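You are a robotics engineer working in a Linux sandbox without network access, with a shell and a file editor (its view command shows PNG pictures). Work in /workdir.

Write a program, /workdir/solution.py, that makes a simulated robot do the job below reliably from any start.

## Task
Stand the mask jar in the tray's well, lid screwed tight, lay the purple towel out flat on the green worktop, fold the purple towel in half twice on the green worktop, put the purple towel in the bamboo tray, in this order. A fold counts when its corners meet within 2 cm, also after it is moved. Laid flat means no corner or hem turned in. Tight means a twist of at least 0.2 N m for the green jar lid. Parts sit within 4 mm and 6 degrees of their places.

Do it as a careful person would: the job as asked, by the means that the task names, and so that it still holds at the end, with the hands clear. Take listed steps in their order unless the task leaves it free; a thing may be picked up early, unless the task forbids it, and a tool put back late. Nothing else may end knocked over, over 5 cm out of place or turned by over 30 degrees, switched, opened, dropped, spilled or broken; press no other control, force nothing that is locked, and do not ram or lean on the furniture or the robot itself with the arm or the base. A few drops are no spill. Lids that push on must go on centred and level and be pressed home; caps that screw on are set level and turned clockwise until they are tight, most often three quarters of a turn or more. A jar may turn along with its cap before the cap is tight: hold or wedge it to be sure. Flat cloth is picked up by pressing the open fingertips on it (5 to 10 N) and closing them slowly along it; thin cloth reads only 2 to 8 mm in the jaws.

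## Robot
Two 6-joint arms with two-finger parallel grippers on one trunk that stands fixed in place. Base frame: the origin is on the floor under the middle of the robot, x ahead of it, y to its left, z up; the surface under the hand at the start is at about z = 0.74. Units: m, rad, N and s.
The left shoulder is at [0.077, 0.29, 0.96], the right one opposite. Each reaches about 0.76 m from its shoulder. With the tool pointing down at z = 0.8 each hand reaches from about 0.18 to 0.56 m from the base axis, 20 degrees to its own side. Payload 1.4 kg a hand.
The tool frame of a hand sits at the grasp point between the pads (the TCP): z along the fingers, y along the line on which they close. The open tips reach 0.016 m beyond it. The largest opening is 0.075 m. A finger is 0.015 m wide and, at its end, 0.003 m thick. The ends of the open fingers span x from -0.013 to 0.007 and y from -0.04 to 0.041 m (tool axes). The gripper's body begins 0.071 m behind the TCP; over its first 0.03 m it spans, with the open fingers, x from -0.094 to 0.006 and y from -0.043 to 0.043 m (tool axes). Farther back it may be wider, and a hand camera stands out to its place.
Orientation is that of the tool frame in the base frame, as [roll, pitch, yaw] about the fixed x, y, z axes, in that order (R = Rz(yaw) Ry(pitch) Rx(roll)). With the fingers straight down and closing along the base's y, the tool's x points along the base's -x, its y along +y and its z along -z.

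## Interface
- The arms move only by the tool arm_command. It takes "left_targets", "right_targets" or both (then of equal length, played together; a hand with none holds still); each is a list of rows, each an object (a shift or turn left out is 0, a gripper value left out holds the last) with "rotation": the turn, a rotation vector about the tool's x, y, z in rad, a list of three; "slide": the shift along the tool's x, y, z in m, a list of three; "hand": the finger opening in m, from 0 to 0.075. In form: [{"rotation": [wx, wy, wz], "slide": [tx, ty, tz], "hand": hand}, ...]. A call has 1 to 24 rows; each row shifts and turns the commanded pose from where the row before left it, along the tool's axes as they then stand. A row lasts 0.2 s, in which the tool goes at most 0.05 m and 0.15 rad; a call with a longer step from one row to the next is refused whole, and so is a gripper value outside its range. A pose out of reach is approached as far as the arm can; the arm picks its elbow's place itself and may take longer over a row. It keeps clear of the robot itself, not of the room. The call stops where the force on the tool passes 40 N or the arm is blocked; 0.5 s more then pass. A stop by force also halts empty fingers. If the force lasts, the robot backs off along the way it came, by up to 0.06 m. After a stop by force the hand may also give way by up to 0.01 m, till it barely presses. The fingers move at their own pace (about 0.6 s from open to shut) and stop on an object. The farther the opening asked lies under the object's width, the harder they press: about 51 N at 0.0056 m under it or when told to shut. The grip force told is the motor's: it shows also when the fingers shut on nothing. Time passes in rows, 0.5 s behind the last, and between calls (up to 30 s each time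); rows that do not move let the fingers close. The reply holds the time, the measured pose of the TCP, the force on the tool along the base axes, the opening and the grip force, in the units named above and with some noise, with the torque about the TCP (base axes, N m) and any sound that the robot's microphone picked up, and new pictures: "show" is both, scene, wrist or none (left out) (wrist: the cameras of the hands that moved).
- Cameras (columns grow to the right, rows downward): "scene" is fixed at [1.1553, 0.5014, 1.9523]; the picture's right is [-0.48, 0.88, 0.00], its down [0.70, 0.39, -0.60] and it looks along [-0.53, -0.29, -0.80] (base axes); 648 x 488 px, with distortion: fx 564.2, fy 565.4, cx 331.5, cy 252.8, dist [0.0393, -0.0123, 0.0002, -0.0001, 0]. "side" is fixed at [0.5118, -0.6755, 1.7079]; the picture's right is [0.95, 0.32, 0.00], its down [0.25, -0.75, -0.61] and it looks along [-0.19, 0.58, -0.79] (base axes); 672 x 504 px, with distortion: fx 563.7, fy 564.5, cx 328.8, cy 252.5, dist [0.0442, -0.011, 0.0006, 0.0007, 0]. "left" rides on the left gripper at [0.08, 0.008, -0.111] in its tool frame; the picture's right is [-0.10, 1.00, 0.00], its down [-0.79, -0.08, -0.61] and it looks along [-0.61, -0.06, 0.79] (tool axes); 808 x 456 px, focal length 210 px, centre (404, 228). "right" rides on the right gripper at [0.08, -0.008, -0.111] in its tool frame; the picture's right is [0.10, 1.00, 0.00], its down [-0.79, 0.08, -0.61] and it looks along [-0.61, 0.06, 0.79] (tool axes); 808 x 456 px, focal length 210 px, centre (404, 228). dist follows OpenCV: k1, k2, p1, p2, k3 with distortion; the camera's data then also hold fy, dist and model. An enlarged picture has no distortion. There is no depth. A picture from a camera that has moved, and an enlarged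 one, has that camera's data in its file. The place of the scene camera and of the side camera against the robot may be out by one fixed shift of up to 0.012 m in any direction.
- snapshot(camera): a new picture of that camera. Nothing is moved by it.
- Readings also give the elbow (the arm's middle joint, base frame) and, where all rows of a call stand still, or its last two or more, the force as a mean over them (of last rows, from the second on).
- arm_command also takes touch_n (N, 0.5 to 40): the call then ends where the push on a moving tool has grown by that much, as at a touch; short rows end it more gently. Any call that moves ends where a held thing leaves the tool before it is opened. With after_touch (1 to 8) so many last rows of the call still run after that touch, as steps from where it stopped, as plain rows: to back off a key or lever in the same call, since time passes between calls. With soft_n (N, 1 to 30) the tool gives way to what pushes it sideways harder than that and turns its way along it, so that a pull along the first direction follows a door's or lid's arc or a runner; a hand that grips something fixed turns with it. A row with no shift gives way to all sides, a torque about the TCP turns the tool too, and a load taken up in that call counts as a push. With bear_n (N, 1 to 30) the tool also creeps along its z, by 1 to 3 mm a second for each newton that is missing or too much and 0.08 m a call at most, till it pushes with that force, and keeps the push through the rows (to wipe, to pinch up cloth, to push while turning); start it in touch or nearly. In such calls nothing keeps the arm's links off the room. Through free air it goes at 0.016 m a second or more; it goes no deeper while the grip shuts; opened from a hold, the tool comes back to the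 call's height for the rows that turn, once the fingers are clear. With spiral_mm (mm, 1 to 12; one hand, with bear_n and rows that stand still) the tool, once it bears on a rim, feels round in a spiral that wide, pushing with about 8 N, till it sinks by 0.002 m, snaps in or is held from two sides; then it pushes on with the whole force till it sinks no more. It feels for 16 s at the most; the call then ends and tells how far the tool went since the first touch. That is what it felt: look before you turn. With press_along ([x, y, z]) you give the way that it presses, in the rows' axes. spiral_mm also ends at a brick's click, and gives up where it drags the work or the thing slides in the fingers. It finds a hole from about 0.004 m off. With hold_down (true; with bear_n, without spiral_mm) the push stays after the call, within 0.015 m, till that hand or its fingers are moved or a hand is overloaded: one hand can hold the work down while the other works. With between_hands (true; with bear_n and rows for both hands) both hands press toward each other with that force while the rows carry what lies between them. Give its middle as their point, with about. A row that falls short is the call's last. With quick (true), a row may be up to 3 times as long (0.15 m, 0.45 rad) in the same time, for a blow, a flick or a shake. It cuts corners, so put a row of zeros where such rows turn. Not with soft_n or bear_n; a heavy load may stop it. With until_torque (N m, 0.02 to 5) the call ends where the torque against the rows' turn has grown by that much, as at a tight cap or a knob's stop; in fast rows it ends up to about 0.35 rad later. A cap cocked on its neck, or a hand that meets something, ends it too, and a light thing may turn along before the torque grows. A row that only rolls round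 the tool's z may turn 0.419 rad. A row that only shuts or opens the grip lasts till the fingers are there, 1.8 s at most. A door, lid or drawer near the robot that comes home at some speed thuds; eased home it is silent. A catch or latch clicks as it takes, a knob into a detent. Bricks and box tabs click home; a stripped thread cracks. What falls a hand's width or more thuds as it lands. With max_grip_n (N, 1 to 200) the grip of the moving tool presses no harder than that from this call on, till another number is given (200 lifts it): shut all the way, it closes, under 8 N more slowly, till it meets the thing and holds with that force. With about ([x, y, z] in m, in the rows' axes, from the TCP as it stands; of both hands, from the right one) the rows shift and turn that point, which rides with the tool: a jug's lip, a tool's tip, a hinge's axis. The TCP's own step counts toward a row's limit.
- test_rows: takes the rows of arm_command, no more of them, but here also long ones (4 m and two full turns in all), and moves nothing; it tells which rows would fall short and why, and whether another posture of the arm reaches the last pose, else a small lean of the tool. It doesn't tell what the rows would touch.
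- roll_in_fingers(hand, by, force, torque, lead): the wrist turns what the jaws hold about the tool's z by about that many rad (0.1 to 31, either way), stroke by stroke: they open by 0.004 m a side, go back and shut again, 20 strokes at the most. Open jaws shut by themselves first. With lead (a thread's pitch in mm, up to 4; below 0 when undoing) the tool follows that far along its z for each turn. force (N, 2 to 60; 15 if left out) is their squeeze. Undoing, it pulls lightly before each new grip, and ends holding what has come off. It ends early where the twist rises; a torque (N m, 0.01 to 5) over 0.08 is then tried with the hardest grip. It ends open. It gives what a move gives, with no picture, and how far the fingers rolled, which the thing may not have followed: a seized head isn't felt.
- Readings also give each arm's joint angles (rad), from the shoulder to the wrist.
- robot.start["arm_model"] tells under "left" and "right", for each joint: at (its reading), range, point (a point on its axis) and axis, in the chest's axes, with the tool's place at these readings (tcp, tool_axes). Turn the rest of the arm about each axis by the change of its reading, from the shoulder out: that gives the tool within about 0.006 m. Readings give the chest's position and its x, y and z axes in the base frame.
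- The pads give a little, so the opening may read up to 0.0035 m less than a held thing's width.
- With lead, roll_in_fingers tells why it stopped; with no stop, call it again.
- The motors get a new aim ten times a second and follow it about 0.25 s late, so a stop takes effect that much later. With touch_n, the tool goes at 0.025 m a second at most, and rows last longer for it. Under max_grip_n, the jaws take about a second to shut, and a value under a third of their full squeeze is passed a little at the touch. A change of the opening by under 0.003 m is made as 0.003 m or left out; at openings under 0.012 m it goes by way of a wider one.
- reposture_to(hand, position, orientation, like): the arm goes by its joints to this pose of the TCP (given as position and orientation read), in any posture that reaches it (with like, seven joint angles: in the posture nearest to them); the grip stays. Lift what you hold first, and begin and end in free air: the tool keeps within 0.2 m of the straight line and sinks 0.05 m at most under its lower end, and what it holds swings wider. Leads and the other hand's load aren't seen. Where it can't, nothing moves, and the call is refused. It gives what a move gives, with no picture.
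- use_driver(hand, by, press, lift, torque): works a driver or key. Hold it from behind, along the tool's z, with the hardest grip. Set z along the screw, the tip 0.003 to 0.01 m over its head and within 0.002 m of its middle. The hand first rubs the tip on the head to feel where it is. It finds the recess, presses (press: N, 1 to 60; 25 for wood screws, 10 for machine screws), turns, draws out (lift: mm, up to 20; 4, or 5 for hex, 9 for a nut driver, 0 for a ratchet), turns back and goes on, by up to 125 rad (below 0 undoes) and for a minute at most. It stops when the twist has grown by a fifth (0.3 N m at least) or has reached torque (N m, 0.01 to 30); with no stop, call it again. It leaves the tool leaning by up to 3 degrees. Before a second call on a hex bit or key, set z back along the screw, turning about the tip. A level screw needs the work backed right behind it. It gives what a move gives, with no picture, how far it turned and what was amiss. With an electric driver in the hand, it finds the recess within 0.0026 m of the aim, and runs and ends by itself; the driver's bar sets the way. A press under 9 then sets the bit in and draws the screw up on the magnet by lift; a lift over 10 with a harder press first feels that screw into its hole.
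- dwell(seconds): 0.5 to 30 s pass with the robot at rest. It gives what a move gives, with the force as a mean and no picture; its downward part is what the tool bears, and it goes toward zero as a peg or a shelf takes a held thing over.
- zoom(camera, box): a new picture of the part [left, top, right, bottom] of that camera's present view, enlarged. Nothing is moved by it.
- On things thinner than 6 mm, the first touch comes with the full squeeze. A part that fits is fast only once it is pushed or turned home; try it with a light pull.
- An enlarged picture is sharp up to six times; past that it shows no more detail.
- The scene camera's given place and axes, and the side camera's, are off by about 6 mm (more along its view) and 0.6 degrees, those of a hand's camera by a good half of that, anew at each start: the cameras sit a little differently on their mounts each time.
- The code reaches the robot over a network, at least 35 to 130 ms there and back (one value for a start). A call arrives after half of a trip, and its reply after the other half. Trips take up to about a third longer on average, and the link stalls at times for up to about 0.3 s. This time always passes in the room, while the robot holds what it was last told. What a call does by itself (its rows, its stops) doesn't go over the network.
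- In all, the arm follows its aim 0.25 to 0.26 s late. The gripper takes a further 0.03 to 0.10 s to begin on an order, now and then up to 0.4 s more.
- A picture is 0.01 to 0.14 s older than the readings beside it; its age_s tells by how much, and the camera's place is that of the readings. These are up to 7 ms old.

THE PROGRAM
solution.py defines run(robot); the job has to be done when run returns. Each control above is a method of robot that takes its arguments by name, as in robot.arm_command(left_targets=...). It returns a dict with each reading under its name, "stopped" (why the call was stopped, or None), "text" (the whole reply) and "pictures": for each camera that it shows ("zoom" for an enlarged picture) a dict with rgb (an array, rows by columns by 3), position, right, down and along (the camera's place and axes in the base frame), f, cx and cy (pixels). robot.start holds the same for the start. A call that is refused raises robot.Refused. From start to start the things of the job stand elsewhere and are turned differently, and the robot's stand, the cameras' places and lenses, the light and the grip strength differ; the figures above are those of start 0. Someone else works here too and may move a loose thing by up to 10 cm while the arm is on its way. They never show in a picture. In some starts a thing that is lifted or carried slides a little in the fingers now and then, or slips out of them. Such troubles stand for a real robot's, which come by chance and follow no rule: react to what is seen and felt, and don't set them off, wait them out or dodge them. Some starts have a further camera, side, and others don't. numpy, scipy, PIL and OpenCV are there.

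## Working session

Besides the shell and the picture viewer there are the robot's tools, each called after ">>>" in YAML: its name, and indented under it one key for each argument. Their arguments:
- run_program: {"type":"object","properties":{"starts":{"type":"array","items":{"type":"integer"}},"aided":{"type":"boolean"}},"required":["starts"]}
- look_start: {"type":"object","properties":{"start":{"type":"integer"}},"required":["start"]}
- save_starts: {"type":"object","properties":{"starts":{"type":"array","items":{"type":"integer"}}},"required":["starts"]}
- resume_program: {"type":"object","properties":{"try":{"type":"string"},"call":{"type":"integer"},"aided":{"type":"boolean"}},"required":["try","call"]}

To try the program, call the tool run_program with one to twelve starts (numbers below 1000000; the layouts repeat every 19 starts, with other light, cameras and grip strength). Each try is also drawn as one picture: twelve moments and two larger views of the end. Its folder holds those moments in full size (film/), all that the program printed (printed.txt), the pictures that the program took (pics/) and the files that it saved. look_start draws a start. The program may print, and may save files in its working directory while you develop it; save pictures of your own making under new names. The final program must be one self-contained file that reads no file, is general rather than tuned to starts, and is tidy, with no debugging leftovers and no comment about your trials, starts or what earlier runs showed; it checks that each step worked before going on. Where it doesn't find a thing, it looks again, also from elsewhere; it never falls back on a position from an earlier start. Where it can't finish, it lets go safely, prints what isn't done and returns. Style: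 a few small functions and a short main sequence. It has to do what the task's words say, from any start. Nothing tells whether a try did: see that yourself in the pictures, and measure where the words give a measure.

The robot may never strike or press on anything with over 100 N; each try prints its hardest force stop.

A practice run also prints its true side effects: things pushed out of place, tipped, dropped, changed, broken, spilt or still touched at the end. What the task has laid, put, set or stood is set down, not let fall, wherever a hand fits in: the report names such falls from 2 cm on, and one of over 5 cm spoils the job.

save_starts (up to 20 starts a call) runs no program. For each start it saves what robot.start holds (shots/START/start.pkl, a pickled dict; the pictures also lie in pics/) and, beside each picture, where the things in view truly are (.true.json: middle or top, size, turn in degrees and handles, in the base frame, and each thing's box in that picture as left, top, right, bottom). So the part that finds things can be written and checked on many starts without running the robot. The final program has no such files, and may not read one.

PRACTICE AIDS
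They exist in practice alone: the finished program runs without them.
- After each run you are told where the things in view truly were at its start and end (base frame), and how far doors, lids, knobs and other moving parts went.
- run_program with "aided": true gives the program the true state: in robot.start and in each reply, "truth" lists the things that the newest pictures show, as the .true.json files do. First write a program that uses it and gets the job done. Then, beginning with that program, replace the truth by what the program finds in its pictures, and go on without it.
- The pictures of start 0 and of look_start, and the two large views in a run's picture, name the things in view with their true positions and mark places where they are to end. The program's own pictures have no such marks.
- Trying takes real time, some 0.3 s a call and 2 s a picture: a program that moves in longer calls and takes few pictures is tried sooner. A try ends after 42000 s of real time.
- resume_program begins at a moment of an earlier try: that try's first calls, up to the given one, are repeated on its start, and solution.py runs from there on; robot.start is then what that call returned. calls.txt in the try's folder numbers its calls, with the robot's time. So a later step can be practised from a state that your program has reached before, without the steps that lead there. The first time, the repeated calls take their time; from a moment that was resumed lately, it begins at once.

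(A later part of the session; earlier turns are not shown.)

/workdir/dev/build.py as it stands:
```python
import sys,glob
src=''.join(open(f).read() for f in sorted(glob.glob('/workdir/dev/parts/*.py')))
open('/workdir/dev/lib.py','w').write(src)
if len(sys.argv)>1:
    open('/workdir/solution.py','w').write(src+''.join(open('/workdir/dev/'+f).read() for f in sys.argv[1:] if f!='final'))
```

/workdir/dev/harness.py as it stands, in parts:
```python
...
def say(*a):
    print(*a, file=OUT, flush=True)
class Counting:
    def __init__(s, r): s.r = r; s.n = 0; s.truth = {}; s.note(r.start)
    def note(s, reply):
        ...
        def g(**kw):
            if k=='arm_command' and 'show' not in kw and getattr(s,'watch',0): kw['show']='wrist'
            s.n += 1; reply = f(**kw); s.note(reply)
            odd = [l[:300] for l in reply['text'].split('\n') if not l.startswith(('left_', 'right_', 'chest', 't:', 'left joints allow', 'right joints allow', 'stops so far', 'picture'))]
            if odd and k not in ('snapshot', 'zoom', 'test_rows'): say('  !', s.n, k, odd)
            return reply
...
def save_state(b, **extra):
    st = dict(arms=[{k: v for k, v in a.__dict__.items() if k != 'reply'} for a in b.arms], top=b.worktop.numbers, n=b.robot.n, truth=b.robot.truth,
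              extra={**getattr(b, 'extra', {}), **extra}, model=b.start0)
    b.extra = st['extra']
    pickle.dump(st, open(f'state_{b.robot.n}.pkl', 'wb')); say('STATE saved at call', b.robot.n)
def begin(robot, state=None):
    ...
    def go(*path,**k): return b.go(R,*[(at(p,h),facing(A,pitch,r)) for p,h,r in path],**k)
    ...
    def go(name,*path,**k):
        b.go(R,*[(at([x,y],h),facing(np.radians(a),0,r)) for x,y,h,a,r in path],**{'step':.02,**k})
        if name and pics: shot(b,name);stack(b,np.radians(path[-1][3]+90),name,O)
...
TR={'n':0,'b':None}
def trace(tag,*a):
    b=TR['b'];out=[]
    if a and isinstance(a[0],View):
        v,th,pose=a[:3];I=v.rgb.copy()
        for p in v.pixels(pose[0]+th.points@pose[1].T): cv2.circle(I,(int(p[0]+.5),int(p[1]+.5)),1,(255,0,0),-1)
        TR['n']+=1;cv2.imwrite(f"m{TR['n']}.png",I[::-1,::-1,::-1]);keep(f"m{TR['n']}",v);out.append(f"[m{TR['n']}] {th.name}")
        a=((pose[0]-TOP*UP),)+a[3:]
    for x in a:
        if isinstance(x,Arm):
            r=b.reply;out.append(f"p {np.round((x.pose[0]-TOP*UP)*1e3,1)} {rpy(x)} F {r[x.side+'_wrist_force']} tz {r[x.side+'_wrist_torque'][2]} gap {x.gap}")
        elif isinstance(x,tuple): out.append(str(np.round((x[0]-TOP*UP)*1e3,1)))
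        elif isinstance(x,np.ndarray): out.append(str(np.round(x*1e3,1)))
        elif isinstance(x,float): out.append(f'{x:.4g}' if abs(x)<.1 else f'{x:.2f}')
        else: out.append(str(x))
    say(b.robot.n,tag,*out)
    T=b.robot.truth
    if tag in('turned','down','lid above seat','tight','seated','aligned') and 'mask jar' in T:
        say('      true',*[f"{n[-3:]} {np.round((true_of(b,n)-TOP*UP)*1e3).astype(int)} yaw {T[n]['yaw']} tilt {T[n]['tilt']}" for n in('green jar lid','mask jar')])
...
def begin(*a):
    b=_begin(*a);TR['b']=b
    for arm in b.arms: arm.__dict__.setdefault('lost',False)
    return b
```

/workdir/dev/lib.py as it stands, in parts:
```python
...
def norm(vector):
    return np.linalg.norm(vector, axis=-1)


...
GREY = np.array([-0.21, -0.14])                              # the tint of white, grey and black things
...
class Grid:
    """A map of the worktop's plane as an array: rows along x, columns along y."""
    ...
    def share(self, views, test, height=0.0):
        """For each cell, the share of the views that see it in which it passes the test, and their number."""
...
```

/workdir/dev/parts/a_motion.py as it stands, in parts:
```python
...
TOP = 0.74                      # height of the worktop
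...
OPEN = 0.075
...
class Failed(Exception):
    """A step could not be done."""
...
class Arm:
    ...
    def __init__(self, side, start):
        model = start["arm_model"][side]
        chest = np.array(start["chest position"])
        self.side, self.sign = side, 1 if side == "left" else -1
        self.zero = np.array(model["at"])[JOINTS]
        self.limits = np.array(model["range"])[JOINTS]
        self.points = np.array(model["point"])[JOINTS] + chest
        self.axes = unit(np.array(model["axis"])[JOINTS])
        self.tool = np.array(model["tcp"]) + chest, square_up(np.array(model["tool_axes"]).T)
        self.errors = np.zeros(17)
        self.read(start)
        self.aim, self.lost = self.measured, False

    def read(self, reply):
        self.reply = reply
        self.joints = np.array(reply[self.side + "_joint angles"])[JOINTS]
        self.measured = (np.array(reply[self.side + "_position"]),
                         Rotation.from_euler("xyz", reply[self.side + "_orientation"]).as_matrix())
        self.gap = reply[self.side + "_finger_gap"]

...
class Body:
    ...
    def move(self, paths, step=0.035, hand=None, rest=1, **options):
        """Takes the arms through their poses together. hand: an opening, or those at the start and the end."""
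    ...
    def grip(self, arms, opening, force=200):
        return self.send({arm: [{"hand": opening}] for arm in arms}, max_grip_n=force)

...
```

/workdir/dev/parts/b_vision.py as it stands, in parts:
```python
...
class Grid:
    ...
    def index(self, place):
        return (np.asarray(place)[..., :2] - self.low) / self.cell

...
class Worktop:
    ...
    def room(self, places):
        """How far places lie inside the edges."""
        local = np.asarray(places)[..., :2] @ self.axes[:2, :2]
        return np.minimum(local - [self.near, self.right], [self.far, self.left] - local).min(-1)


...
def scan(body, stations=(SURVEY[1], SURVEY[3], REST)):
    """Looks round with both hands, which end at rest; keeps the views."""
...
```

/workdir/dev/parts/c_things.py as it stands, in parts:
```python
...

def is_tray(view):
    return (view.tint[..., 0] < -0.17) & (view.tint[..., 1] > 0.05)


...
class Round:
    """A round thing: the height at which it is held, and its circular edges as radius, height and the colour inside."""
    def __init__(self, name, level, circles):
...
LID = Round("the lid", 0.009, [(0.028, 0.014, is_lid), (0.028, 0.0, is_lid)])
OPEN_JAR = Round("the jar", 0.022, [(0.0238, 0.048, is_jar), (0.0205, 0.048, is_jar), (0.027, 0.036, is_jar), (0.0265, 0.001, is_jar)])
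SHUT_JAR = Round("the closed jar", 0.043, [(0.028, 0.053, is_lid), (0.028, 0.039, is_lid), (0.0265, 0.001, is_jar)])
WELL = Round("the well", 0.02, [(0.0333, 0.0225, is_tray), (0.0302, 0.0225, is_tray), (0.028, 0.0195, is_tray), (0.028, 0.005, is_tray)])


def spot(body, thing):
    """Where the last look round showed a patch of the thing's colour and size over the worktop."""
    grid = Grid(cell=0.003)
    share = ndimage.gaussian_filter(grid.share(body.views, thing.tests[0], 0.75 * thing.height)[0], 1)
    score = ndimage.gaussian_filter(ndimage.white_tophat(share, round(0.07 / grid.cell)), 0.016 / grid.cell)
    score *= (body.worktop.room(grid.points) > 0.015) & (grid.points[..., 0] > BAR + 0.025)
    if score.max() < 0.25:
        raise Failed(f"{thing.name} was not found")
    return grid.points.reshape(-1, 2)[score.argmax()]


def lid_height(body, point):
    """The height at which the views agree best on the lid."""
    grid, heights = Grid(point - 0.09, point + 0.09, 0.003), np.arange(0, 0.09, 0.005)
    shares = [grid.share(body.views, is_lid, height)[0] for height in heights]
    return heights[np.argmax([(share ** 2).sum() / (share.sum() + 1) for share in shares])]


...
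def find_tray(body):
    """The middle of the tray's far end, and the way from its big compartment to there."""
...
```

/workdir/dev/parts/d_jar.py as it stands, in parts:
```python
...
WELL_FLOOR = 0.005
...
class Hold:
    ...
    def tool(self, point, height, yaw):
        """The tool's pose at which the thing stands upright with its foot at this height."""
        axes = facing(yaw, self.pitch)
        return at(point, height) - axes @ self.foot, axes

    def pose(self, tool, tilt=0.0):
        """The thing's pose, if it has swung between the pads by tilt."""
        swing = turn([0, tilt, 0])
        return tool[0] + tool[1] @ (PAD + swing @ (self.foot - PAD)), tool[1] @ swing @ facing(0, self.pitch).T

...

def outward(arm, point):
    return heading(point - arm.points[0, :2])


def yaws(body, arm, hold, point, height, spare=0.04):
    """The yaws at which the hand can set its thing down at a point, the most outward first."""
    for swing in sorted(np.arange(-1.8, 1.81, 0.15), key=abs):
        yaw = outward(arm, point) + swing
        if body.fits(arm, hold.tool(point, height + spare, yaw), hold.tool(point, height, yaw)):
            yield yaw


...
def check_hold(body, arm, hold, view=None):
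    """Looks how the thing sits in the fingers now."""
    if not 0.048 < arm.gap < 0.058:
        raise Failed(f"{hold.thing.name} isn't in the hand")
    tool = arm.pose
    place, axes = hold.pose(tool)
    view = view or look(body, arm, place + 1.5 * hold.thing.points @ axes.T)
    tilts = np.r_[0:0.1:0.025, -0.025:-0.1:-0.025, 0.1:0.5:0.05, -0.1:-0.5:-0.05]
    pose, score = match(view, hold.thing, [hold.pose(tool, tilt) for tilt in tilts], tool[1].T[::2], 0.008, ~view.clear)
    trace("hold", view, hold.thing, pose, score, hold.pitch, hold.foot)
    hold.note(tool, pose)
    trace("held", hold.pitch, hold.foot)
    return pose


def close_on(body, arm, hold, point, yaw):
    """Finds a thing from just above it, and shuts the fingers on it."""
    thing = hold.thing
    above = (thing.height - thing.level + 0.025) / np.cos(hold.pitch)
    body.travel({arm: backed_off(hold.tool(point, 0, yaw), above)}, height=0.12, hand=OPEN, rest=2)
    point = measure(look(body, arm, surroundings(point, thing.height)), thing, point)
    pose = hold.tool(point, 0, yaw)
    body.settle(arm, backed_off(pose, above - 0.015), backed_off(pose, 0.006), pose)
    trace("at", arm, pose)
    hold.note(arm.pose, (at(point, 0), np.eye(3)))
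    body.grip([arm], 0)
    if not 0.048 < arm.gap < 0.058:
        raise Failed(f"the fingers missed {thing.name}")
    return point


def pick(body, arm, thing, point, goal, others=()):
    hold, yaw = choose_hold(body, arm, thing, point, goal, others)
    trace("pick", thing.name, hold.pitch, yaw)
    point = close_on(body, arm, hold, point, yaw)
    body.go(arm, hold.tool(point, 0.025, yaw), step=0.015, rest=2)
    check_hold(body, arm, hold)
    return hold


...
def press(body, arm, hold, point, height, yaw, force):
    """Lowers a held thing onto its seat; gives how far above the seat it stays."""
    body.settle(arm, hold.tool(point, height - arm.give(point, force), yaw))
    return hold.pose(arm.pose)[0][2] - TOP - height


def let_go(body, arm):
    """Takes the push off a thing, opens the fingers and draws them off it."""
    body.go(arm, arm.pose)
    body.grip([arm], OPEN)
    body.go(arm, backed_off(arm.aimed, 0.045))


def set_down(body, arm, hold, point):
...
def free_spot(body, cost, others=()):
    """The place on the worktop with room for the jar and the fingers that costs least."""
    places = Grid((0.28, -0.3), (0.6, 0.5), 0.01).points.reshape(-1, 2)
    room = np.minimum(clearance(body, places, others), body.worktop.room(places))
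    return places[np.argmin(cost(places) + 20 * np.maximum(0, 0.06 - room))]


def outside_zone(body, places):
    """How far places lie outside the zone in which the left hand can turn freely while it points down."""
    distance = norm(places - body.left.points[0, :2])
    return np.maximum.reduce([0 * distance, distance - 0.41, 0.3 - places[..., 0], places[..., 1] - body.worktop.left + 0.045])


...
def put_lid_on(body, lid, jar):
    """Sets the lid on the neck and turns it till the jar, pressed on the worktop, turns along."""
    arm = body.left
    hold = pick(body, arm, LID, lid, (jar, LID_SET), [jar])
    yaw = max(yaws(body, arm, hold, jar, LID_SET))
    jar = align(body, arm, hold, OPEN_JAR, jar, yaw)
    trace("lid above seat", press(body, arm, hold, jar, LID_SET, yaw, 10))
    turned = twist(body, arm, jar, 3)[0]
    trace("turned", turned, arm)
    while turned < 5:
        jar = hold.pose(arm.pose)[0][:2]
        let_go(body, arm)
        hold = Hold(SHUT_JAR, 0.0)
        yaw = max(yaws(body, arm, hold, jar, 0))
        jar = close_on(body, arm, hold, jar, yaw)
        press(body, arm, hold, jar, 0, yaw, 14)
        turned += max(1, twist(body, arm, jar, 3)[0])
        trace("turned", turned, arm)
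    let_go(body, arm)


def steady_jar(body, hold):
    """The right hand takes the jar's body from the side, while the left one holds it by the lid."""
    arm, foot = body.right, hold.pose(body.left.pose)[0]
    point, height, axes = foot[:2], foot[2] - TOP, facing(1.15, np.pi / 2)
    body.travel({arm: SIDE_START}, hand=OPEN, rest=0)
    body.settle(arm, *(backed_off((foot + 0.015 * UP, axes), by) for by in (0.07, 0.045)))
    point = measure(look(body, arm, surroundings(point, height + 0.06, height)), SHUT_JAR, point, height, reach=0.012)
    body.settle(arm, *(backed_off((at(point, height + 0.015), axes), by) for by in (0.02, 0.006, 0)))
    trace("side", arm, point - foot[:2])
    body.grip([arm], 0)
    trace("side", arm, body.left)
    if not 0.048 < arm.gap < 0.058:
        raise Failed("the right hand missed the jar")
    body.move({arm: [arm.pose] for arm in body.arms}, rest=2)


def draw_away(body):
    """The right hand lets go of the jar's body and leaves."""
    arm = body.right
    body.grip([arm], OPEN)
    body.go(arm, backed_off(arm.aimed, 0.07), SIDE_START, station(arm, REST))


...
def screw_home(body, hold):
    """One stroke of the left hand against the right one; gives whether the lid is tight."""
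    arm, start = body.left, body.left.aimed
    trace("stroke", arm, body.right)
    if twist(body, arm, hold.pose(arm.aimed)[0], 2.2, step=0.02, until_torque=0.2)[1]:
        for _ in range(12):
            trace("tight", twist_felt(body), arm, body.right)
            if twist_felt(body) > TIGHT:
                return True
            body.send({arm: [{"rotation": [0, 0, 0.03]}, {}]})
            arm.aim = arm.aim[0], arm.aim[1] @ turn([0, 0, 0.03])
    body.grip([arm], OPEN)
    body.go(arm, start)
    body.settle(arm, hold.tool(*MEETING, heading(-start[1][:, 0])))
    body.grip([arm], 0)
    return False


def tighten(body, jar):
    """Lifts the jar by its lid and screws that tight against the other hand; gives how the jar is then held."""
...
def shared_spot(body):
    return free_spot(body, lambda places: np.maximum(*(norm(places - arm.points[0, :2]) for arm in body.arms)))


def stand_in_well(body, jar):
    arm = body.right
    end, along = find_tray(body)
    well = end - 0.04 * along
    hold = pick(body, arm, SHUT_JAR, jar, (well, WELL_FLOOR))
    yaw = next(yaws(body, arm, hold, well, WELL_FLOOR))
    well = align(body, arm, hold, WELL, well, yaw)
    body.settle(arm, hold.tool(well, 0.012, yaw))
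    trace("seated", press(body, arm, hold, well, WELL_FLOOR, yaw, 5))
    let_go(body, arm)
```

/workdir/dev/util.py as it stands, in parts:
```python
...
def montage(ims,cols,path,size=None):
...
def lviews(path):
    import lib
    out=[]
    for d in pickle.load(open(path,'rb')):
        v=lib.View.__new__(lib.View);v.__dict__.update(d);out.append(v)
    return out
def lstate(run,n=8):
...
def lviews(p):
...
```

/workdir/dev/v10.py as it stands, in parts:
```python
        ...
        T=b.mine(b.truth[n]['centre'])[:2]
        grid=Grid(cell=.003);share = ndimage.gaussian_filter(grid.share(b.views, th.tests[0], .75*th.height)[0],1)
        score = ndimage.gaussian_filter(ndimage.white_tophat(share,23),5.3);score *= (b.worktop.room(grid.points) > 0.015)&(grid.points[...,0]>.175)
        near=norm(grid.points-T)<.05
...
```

```bash
cd /workdir/dev; r=$(ls ../runs | tail -1); cut -c1-250 ../runs/$r/dev.txt; tail -3 ../runs/$r/printed.txt
```

```text
[317. 388.] 0.045
70 pick the closed jar 0 0.33
73 measure [m1] the closed jar [320.8 382.8   0. ] 0.22 0.93
76 at p [318.9 382.1  53.4] [0.0, 0.0, 0.33] F [0.3, 0.2, 1.0] tz -0.01 gap 0.075 [318.9 382.1  53. ]
80 hold [m2] the closed jar [320.  384.   19.1] 0.32 0.002494 [-1.9 -0.  53.4]
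80 held 0.02749 [-2.5  0.  53.2]
83 hold [m3] the closed jar [349.1 242.8 164.9] 0.16 0.02749 [-2.5  0.  53.2]
83 held 0.002494 [-2.9  0.  52.4]
88 measure [m4] the closed jar [337.6 231.5 164.9] -0.04436 0.67
91 side p [338.3 231.8 180.3] [0.43, 1.14, 0.07] F [0.2, -1.8, 0.9] tz 0.05 gap 0.075 [-11.5 -11.3]
92 side p [339.  231.4 178.8] [0.42, 1.15, 0.14] F [-0.7, -0.5, 0.7] tz -0.02 gap 0.053 p [347.9 238.9 217.2] [-0.0, 0.03, 1.3] F [0.4, 0.6, -2.7] tz 0.0 gap 0.0542
93 stroke p [348.2 239.8 216.4] [-0.0, 0.03, 1.31] F [0.8, -0.5, 0.2] tz 0.06 gap 0.0542 p [339.6 230.9 178.3] [0.43, 1.14, 0.38] F [-0.4, -0.6, -1.4] tz -0.07 gap 0.053
  ! 94 arm_command ['stopped in row 8 (left hand): the torque grew by the amount asked; the commanded pose is now the measured one']
94 tight -0.09 p [347.2 240.2 214.6] [0.01, 0.02, 0.95] F [0.8, 0.2, -1.0] tz -0.07 gap 0.0542 p [339.9 230.4 176.8] [0.43, 1.14, 1.91] F [-0.6, 0.5, 0.2] tz 0.11 gap 0.053
      true lid [347 242 208] yaw 69.0 tilt 1 jar [348 242 187] yaw 171.0 tilt 1
95 tight 0.11 p [347.  239.7 214.5] [0.01, 0.02, 0.94] F [-0.4, 0.3, -1.2] tz 0.15 gap 0.0542 p [339.8 230.4 176.8] [0.42, 1.15, 1.98] F [0.2, 0.7, -0.4] tz -0.08 gap 0.053
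      true lid [347 242 208] yaw 69.0 tilt 1 jar [348 242 187] yaw 171.0 tilt 1
96 tight 0.23 p [347.  239.6 214.7] [0.01, 0.02, 0.93] F [-0.3, -0.9, -1.2] tz 0.26 gap 0.0542 p [340.1 230.3 176.8] [0.43, 1.14, 1.98] F [-1.0, 0.3, 0.0] tz -0.19 gap 0.053
      true lid [348 241 208] yaw 68.0 tilt 1 jar [348 242 187] yaw 171.0 tilt 1
97 tight 0.27 p [347.  239.5 214.1] [0.01, 0.01, 0.9] F [-0.6, -1.9, -2.1] tz 0.31 gap 0.0542 p [340.2 230.2 176.3] [0.43, 1.14, 1.88] F [-0.4, 1.2, 0.3] tz -0.22 gap 0.053
      true lid [348 241 208] yaw 67.0 tilt 1 jar [348 242 186] yaw 171.0 tilt 1
98 tight 0.27 p [347.1 239.4 214.1] [0.01, 0.01, 0.88] F [-0.9, -1.1, -2.1] tz 0.31 gap 0.0542 p [340.4 230.1 176.3] [0.43, 1.14, 1.88] F [-0.8, 0.6, -0.7] tz -0.23 gap 0.053
      true lid [348 241 208] yaw 66.0 tilt 1 jar [348 242 186] yaw 171.0 tilt 1
99 tight 0.32 p [347.2 239.5 214.1] [0.01, 0.01, 0.85] F [-0.4, -0.7, -0.7] tz 0.35 gap 0.0542 p [340.1 230.3 176.3] [0.43, 1.14, 1.95] F [-0.8, 0.6, 0.7] tz -0.3 gap 0.053
      true lid [348 241 208] yaw 64.0 tilt 1 jar [348 242 186] yaw 171.0 tilt 1
100 tight 0.27 p [348.1 239.2 214. ] [0.01, 0.01, 0.83] F [-1.3, -0.2, -1.4] tz 0.32 gap 0.0542 p [340.9 229.6 176.2] [0.43, 1.14, 1.96] F [-1.2, 0.9, -0.3] tz -0.21 gap 0.053
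      true lid [349 241 208] yaw 62.0 tilt 1 jar [349 241 186] yaw 171.0 tilt 1
101 tight 0.32 p [348.9 238.6 214.2] [0.01, 0.01, 0.79] F [-0.1, 0.0, -0.2] tz 0.33 gap 0.0542 p [341.7 229.5 176.2] [0.44, 1.13, 2.02] F [-0.4, 0.0, -0.5] tz -0.3 gap 0.053
      true lid [350 241 207] yaw 61.0 tilt 1 jar [350 241 186] yaw 170.0 tilt 1
102 tight 0.38 p [348.6 238.7 214.1] [0.01, 0.01, 0.77] F [-1.3, -0.9, -1.5] tz 0.4 gap 0.0542 p [341.7 229.6 176.2] [0.44, 1.13, 2.02] F [-1.3, 0.6, 0.1] tz -0.35 gap 0.053
      true lid [350 241 207] yaw 59.0 tilt 1 jar [350 241 186] yaw 170.0 tilt 1
103 tight 0.33 p [348.5 238.8 214.1] [0.01, 0.01, 0.74] F [-0.5, 0.0, -2.1] tz 0.35 gap 0.0542 p [341.8 229.5 176.2] [0.44, 1.13, 2.02] F [-1.2, 1.3, -0.2] tz -0.31 gap 0.053
      true lid [350 241 207] yaw 58.0 tilt 1 jar [350 241 186] yaw 170.0 tilt 1
104 tight 0.35 p [348.6 238.7 214. ] [0.01, 0.01, 0.71] F [-1.2, 0.0, -1.0] tz 0.35 gap 0.0542 p [341.9 229.5 176.1] [0.44, 1.13, 2.11] F [-0.7, 0.5, 0.7] tz -0.35 gap 0.053
      true lid [350 241 207] yaw 56.0 tilt 1 jar [350 241 186] yaw 170.0 tilt 1
105 tight 0.48 p [349.8 238.4 213.8] [0.01, 0.01, 0.69] F [-1.2, 0.6, -1.0] tz 0.5 gap 0.0542 p [342.9 229.  176.1] [0.44, 1.13, 2.07] F [-1.3, -0.3, 0.7] tz -0.47 gap 0.053
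      true lid [351 240 207] yaw 55.0 tilt 1 jar [351 240 186] yaw 170.0 tilt 1
109 hold [m5] the closed jar [350.6 242.2 161.1] 0.27 0.002494 [-2.9  0.  52.4]
109 held 0.02749 [-2.   0.  52.6]
STATE saved at call 109
{'name': 'green jar lid', 'centre': [0.353, 0.243, 0.947], 'size': [0.056, 0.056, 0.014], 'yaw': 52.0, 'tilt': 1, 'foot_top_z': [0.939, 0.955]}
[ 0.3 -0.1]
115 hold [m6] the closed jar [ 278.5 -138.1   16.1] 0.37 0.02749 [-2.   0.  52.6]
115 held 0.02749 [-2.5  0.  53.1]
117 down 0.002856
      true lid [ 281 -138   46] yaw -100.0 tilt 1 jar [ 281 -138   24] yaw 15.0 tilt 1
STATE saved at call 123
123 pick the closed jar 0 0.63
126 measure [m7] the closed jar [ 278.  -137.2    0. ] 0.20 0.91
129 at p [ 276.6 -137.9   53.2] [-0.0, -0.0, 0.63] F [0.5, 0.8, 0.5] tz 0.04 gap 0.075 [ 276.4 -138.4   53. ]
133 hold [m8] the closed jar [ 278.6 -139.4   20.2] 0.20 -0.002229 [-1.6 -0.  53.2]
133 held 0.02277 [-2.2 -0.  54.5]
136 hold [m9] the closed jar [ 512.2 -357.5   49.7] 0.24 0.02277 [-2.2 -0.  54.5]
136 held 0.02277 [-2.  -0.  53.5]
136 measure [m10] the well [ 464.  -350.5    0. ] 0.52 1.00
141 hold [m11] the closed jar [ 463.8 -350.6   27.9] 0.24 0.02277 [-2.  -0.  53.5]
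141 held -0.002229 [-2.1 -0.  53. ]
141 measure [m12] the well [ 463.2 -349.8    0. ] 0.24 1.00
141 second [-0.8  0.8] [-0.2 -0.1  5.4]
142 aligned [0.6 0.1 0.1]
      true lid [ 467 -349   68] yaw -143.0 tilt 0 jar [ 467 -349   47] yaw -28.0 tilt 0
144 seated -0.001328
      true lid [ 466 -349   50] yaw -143.0 tilt 0 jar [ 466 -349   29] yaw -28.0 tilt 0
STATE saved at call 150
```

```bash
cd /workdir/dev; cat > v12.py <<'E'
from util import *
from lib import *
import glob
ims=[]
for n in (19,21,24,27):
    d=f'/workdir/runs/042_start{n}';b=lstate(d.split('/')[-1]);vs=lviews(d+'/views.pkl');vs=[vs[k+j] for k in(1,3,0) for j in(0,8)];g=Grid((.08,-.55),(.95,.55),.003)
    cream=lambda v:norm(v.tint-[-.11,.06])<.07
    white=lambda v:norm(v.tint-GREY)<.1
    I=np.dstack([g.share(vs,is_jar,.036)[0],g.share(vs,cream,.042)[0],g.share(vs,white,.036)[0]])
    ims.append((np.clip(I,0,1)*255).astype(np.uint8)[::-1,::-1])
ims.append(cv2.resize(cv2.imread('/workdir/runs/049_start13/m4.png')[...,::-1],(367,207)))
ims.append(cv2.resize(cv2.imread('/workdir/runs/049_start13/m12.png')[...,::-1],(367,207)))
montage(ims,3,'/workdir/pics/m.png')
E
python3 v12.py
```

```text
(no output)
```

View /workdir/pics/m.png

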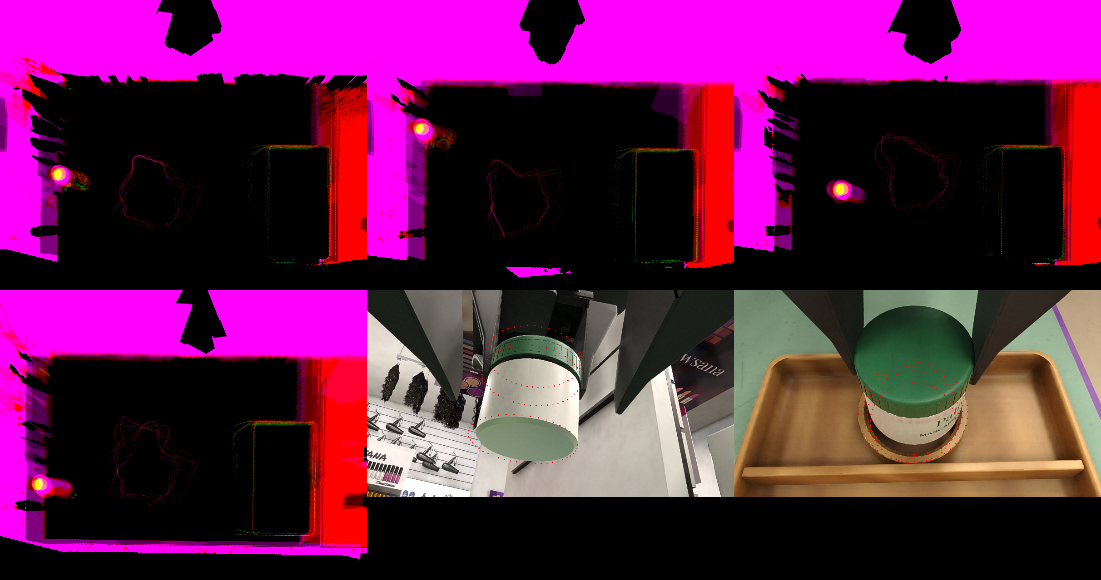

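```bash
cd /workdir/dev; python3 - <<'E'
p='parts/c_things.py';s=open(p).read()
s=s.replace('''def is_tray(view):''','''def is_cream(view):
    return norm(view.tint - [-0.11, 0.06]) < 0.07


def is_tray(view):''')
s=s.replace('''WELL = Round(''','''JAR_FROM_BELOW = Round("the jar", 0.015, [(0.028, 0.053, is_lid), (0.028, 0.039, is_lid), (0.0265, 0.001, lambda view: view.clear)])
WELL = Round(''')
a=s.index('def spot(');b=s.index('def lid_height')
s=s[:a]+'''def spot(body, thing):
    """Where the last look round showed the lid's green or, in the open jar, the cream."""
    grid = Grid(cell=0.003)
    share = grid.share(body.views, is_cream if thing is OPEN_JAR else is_lid, thing.height - 0.005)[0]
    share = ndimage.white_tophat(ndimage.gaussian_filter(share, 1), round(0.08 / grid.cell))
    score = ndimage.gaussian_filter(share, 0.012 / grid.cell) * (body.worktop.room(grid.points) > 0.01)
    if score.max() < 0.2:
        raise Failed(f"{thing.name} was not found")
    return grid.points.reshape(-1, 2)[score.argmax()]


'''+s[b:]
open(p,'w').write(s)
p='parts/d_jar.py';s=open(p).read()
s=s.replace("height)), SHUT_JAR, point, height, reach=0.012)","height)), JAR_FROM_BELOW, point, height, reach=0.012)")
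s=s.replace('''until_torque=0.2)[1]:
        for _ in range(12):''','''until_torque=0.25)[1]:
        for _ in range(12):''').replace("[0, 0, 0.03]","[0, 0, 0.05]")
s=s.replace('''    body.grip([arm], 0)
    if not 0.048 < arm.gap < 0.058:
        raise Failed(f"the fingers missed {thing.name}")
''','''    body.grip([arm], 0)
    if not holds_round(arm):
        raise Failed(f"the fingers missed {thing.name}")
''').replace("if not 0.048 < arm.gap < 0.058:","if not holds_round(arm):")
s=s.replace('''def outward(''','''def holds_round(arm):
    return 0.048 < arm.gap < 0.058


def outward(''')
s=s.replace('''    point = close_on(body, arm, hold, point, yaw)
    body.go(arm, hold.tool(point, 0.025, yaw), step=0.015, rest=2)
''','''    point = close_on(body, arm, hold, point, yaw)
    arm.load = hold, point
    body.go(arm, hold.tool(point, 0.025, yaw), step=0.015, rest=2)
''')
s=s.replace('''    body.go(arm, arm.pose)
    body.grip([arm], OPEN)
''','''    body.go(arm, arm.pose)
    body.grip([arm], OPEN)
    arm.load = None
''')
s=s.replace('''    trace("lid above seat"''','''    arm.load = None
    trace("lid above seat"''')
s=s.replace('''    trace("seated", press(body, arm, hold, well, WELL_FLOOR, yaw, 5))
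    let_go(body, arm)
''','''    above = press(body, arm, hold, well, WELL_FLOOR, yaw, 5)
    trace("seated", above)
    if above > 0.006:
        raise Failed("the jar did not go into the well")
    let_go(body, arm)
''')
s=s.replace('''def stand_in_well(body, jar):
    arm = body.right
    end, along = find_tray(body)
    well = end - 0.04 * along
''','''def move(body, thing, point, goal, others=()):
    set_down(body, body.left, pick(body, body.left, thing, point, (goal, 0), others), goal)


def bring_near(body, thing, jar, others=()):
    move(body, thing, jar, free_spot(body, lambda places: 8 * outside_zone(body, places, 0.015) + norm(places - jar), others), others)


def stand_in_well(body, jar, well):
    arm = body.right
''')
s=s.replace('''def outside_zone(body, places):''','''def outside_zone(body, places, margin=0.0):''').replace('''    return np.maximum.reduce([0 * distance, distance - 0.41, 0.3 - places[..., 0], places[..., 1] - body.worktop.left + 0.045])''','''    beyond = np.maximum.reduce([distance - 0.41, 0.29 - places[..., 0], places[..., 1] - body.worktop.left + 0.045])
    return np.maximum(0, beyond + margin)''')
s+='''

def jar_step(body):
    """Looks where the jar and its lid are and takes the next step; gives whether the closed jar stands in the well."""
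    scan(body)
    lid = spot(body, LID)
    trace("step", lid, lid_height(body, lid))
    if lid_height(body, lid) < 0.028:
        jar, body.tight = spot(body, OPEN_JAR), False
        if outside_zone(body, jar):
            bring_near(body, OPEN_JAR, jar, [lid])
        else:
            put_lid_on(body, lid, jar)
        return False
    jar, (end, along) = spot(body, SHUT_JAR), find_tray(body)
    well, shared = end - 0.04 * along, shared_spot(body)
    if not body.tight and outside_zone(body, jar, -0.02):
        bring_near(body, SHUT_JAR, jar)
    elif not body.tight:
        hold, body.tight = tighten(body, jar), True
        set_down(body, body.left, hold, shared if any(True for _ in yaws(body, body.left, hold, shared, 0)) else jar)
    elif norm(jar - well) < 0.015:
        return True
    elif norm(jar - body.right.points[0, :2]) > norm(shared - body.right.points[0, :2]) + 0.03 and jar[1] > 0:
        move(body, SHUT_JAR, jar, shared)
    else:
        stand_in_well(body, jar, well)
    return False


def put_back(body):
    """After a mishap: sets down what a hand still carries where it came from, and opens the hands."""
    if abs(body.right.pose[1][2, 2]) < 0.5:
        draw_away(body)
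    for arm in body.arms:
        if arm.load and holds_round(arm):
            (hold, point), arm.load = arm.load, None
            set_down(body, arm, hold, point)
        elif arm.pose[0][2] < TOP + 0.1:
            let_go(body, arm)


def persist(body, step, tidy, times):
    """Repeats a step till it says that its part of the job is done."""
    for _ in range(times):
        try:
            if step(body):
                return
        except Failed as mishap:
            print("Trying again:", mishap)
            trace("FAILED", mishap)
            tidy(body)
    raise Failed("it did not work in all tries")
'''
open(p,'w').write(s)
p='parts/a_motion.py';s=open(p).read()
s=s.replace("self.aim, self.lost = self.measured, False","self.aim, self.lost, self.load = self.measured, False, None")
open(p,'w').write(s)
p='harness.py';s=open(p).read()
s=s.replace("arm.__dict__.setdefault('lost',False)","arm.__dict__.setdefault('lost',False);arm.__dict__.setdefault('load',None)")
s=s.replace("if tag in('turned','down','lid above seat','tight','seated','aligned') and","if getattr(b.robot,'watch',0) and tag in('turned','down','lid above seat','tight','seated','aligned') and")
s=s.replace("    def __init__(s, r): s.r = r;","    def __init__(s, r): s.watch = 0; s.r = r;")
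s=s.replace("    TR['n']+=1;cv2.imwrite","    TR['n']+=1;cv2.imwrite")
open(p,'w').write(s)
p='v10.py';s=open(p).read()
s=s.replace("share = ndimage.gaussian_filter(grid.share(b.views, th.tests[0], .75*th.height)[0],1)","share = ndimage.gaussian_filter(grid.share(b.views, is_cream if th is OPEN_JAR else is_lid, th.height-.005)[0],1)").replace("white_tophat(share,23),5.3)","white_tophat(share,27),4)").replace("&(grid.points[...,0]>.175)","")
open(p,'w').write(s)
E
python3 build.py; python3 v10.py; cat > exp46.py <<'E'
def run(robot):
    t=time.time();b=begin(robot);b.tight=False
    try: persist(b,jar_step,put_back,12)
    finally: save_state(b);say('wall',time.time()-t)
E
python3 build.py harness.py exp46.py
```

```text
19 [7.6 1.4] 0.95 0.12 [8.6 5.1] 0.6 0.09 0.005
20 [-1.2 -0.1] 0.95 0.11 [4.1 6.6] 0.57 0.15 0.005
21 [ 1.  10.1] 0.82 0.06 [3.  8.7] 0.57 0.1 0.015
22 [-2.4 -0.8] 0.94 0.1 [3.  3.8] 0.59 0.14 0.005
23 [-1.   0.3] 0.96 0.13 [0.1 2.7] 0.66 0.14 0.01
24 [-0.2 -3. ] 0.96 0.14 [3.  1.8] 0.65 0.1 0.01
25 [-2.   1.1] 0.93 0.06 [2.7 3.3] 0.6 0.09 0.01
26 [19.8 -0.3] 0.96 0.49 [19.8  2.6] 0.66 0.13 0.005
27 [-0.7 -0.2] 0.95 0.07 [-0.3  5.8] 0.61 0.11 0.01
28 [-2.9  0.7] 0.94 0.06 [-2.7  4. ] 0.61 0.11 0.005
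```

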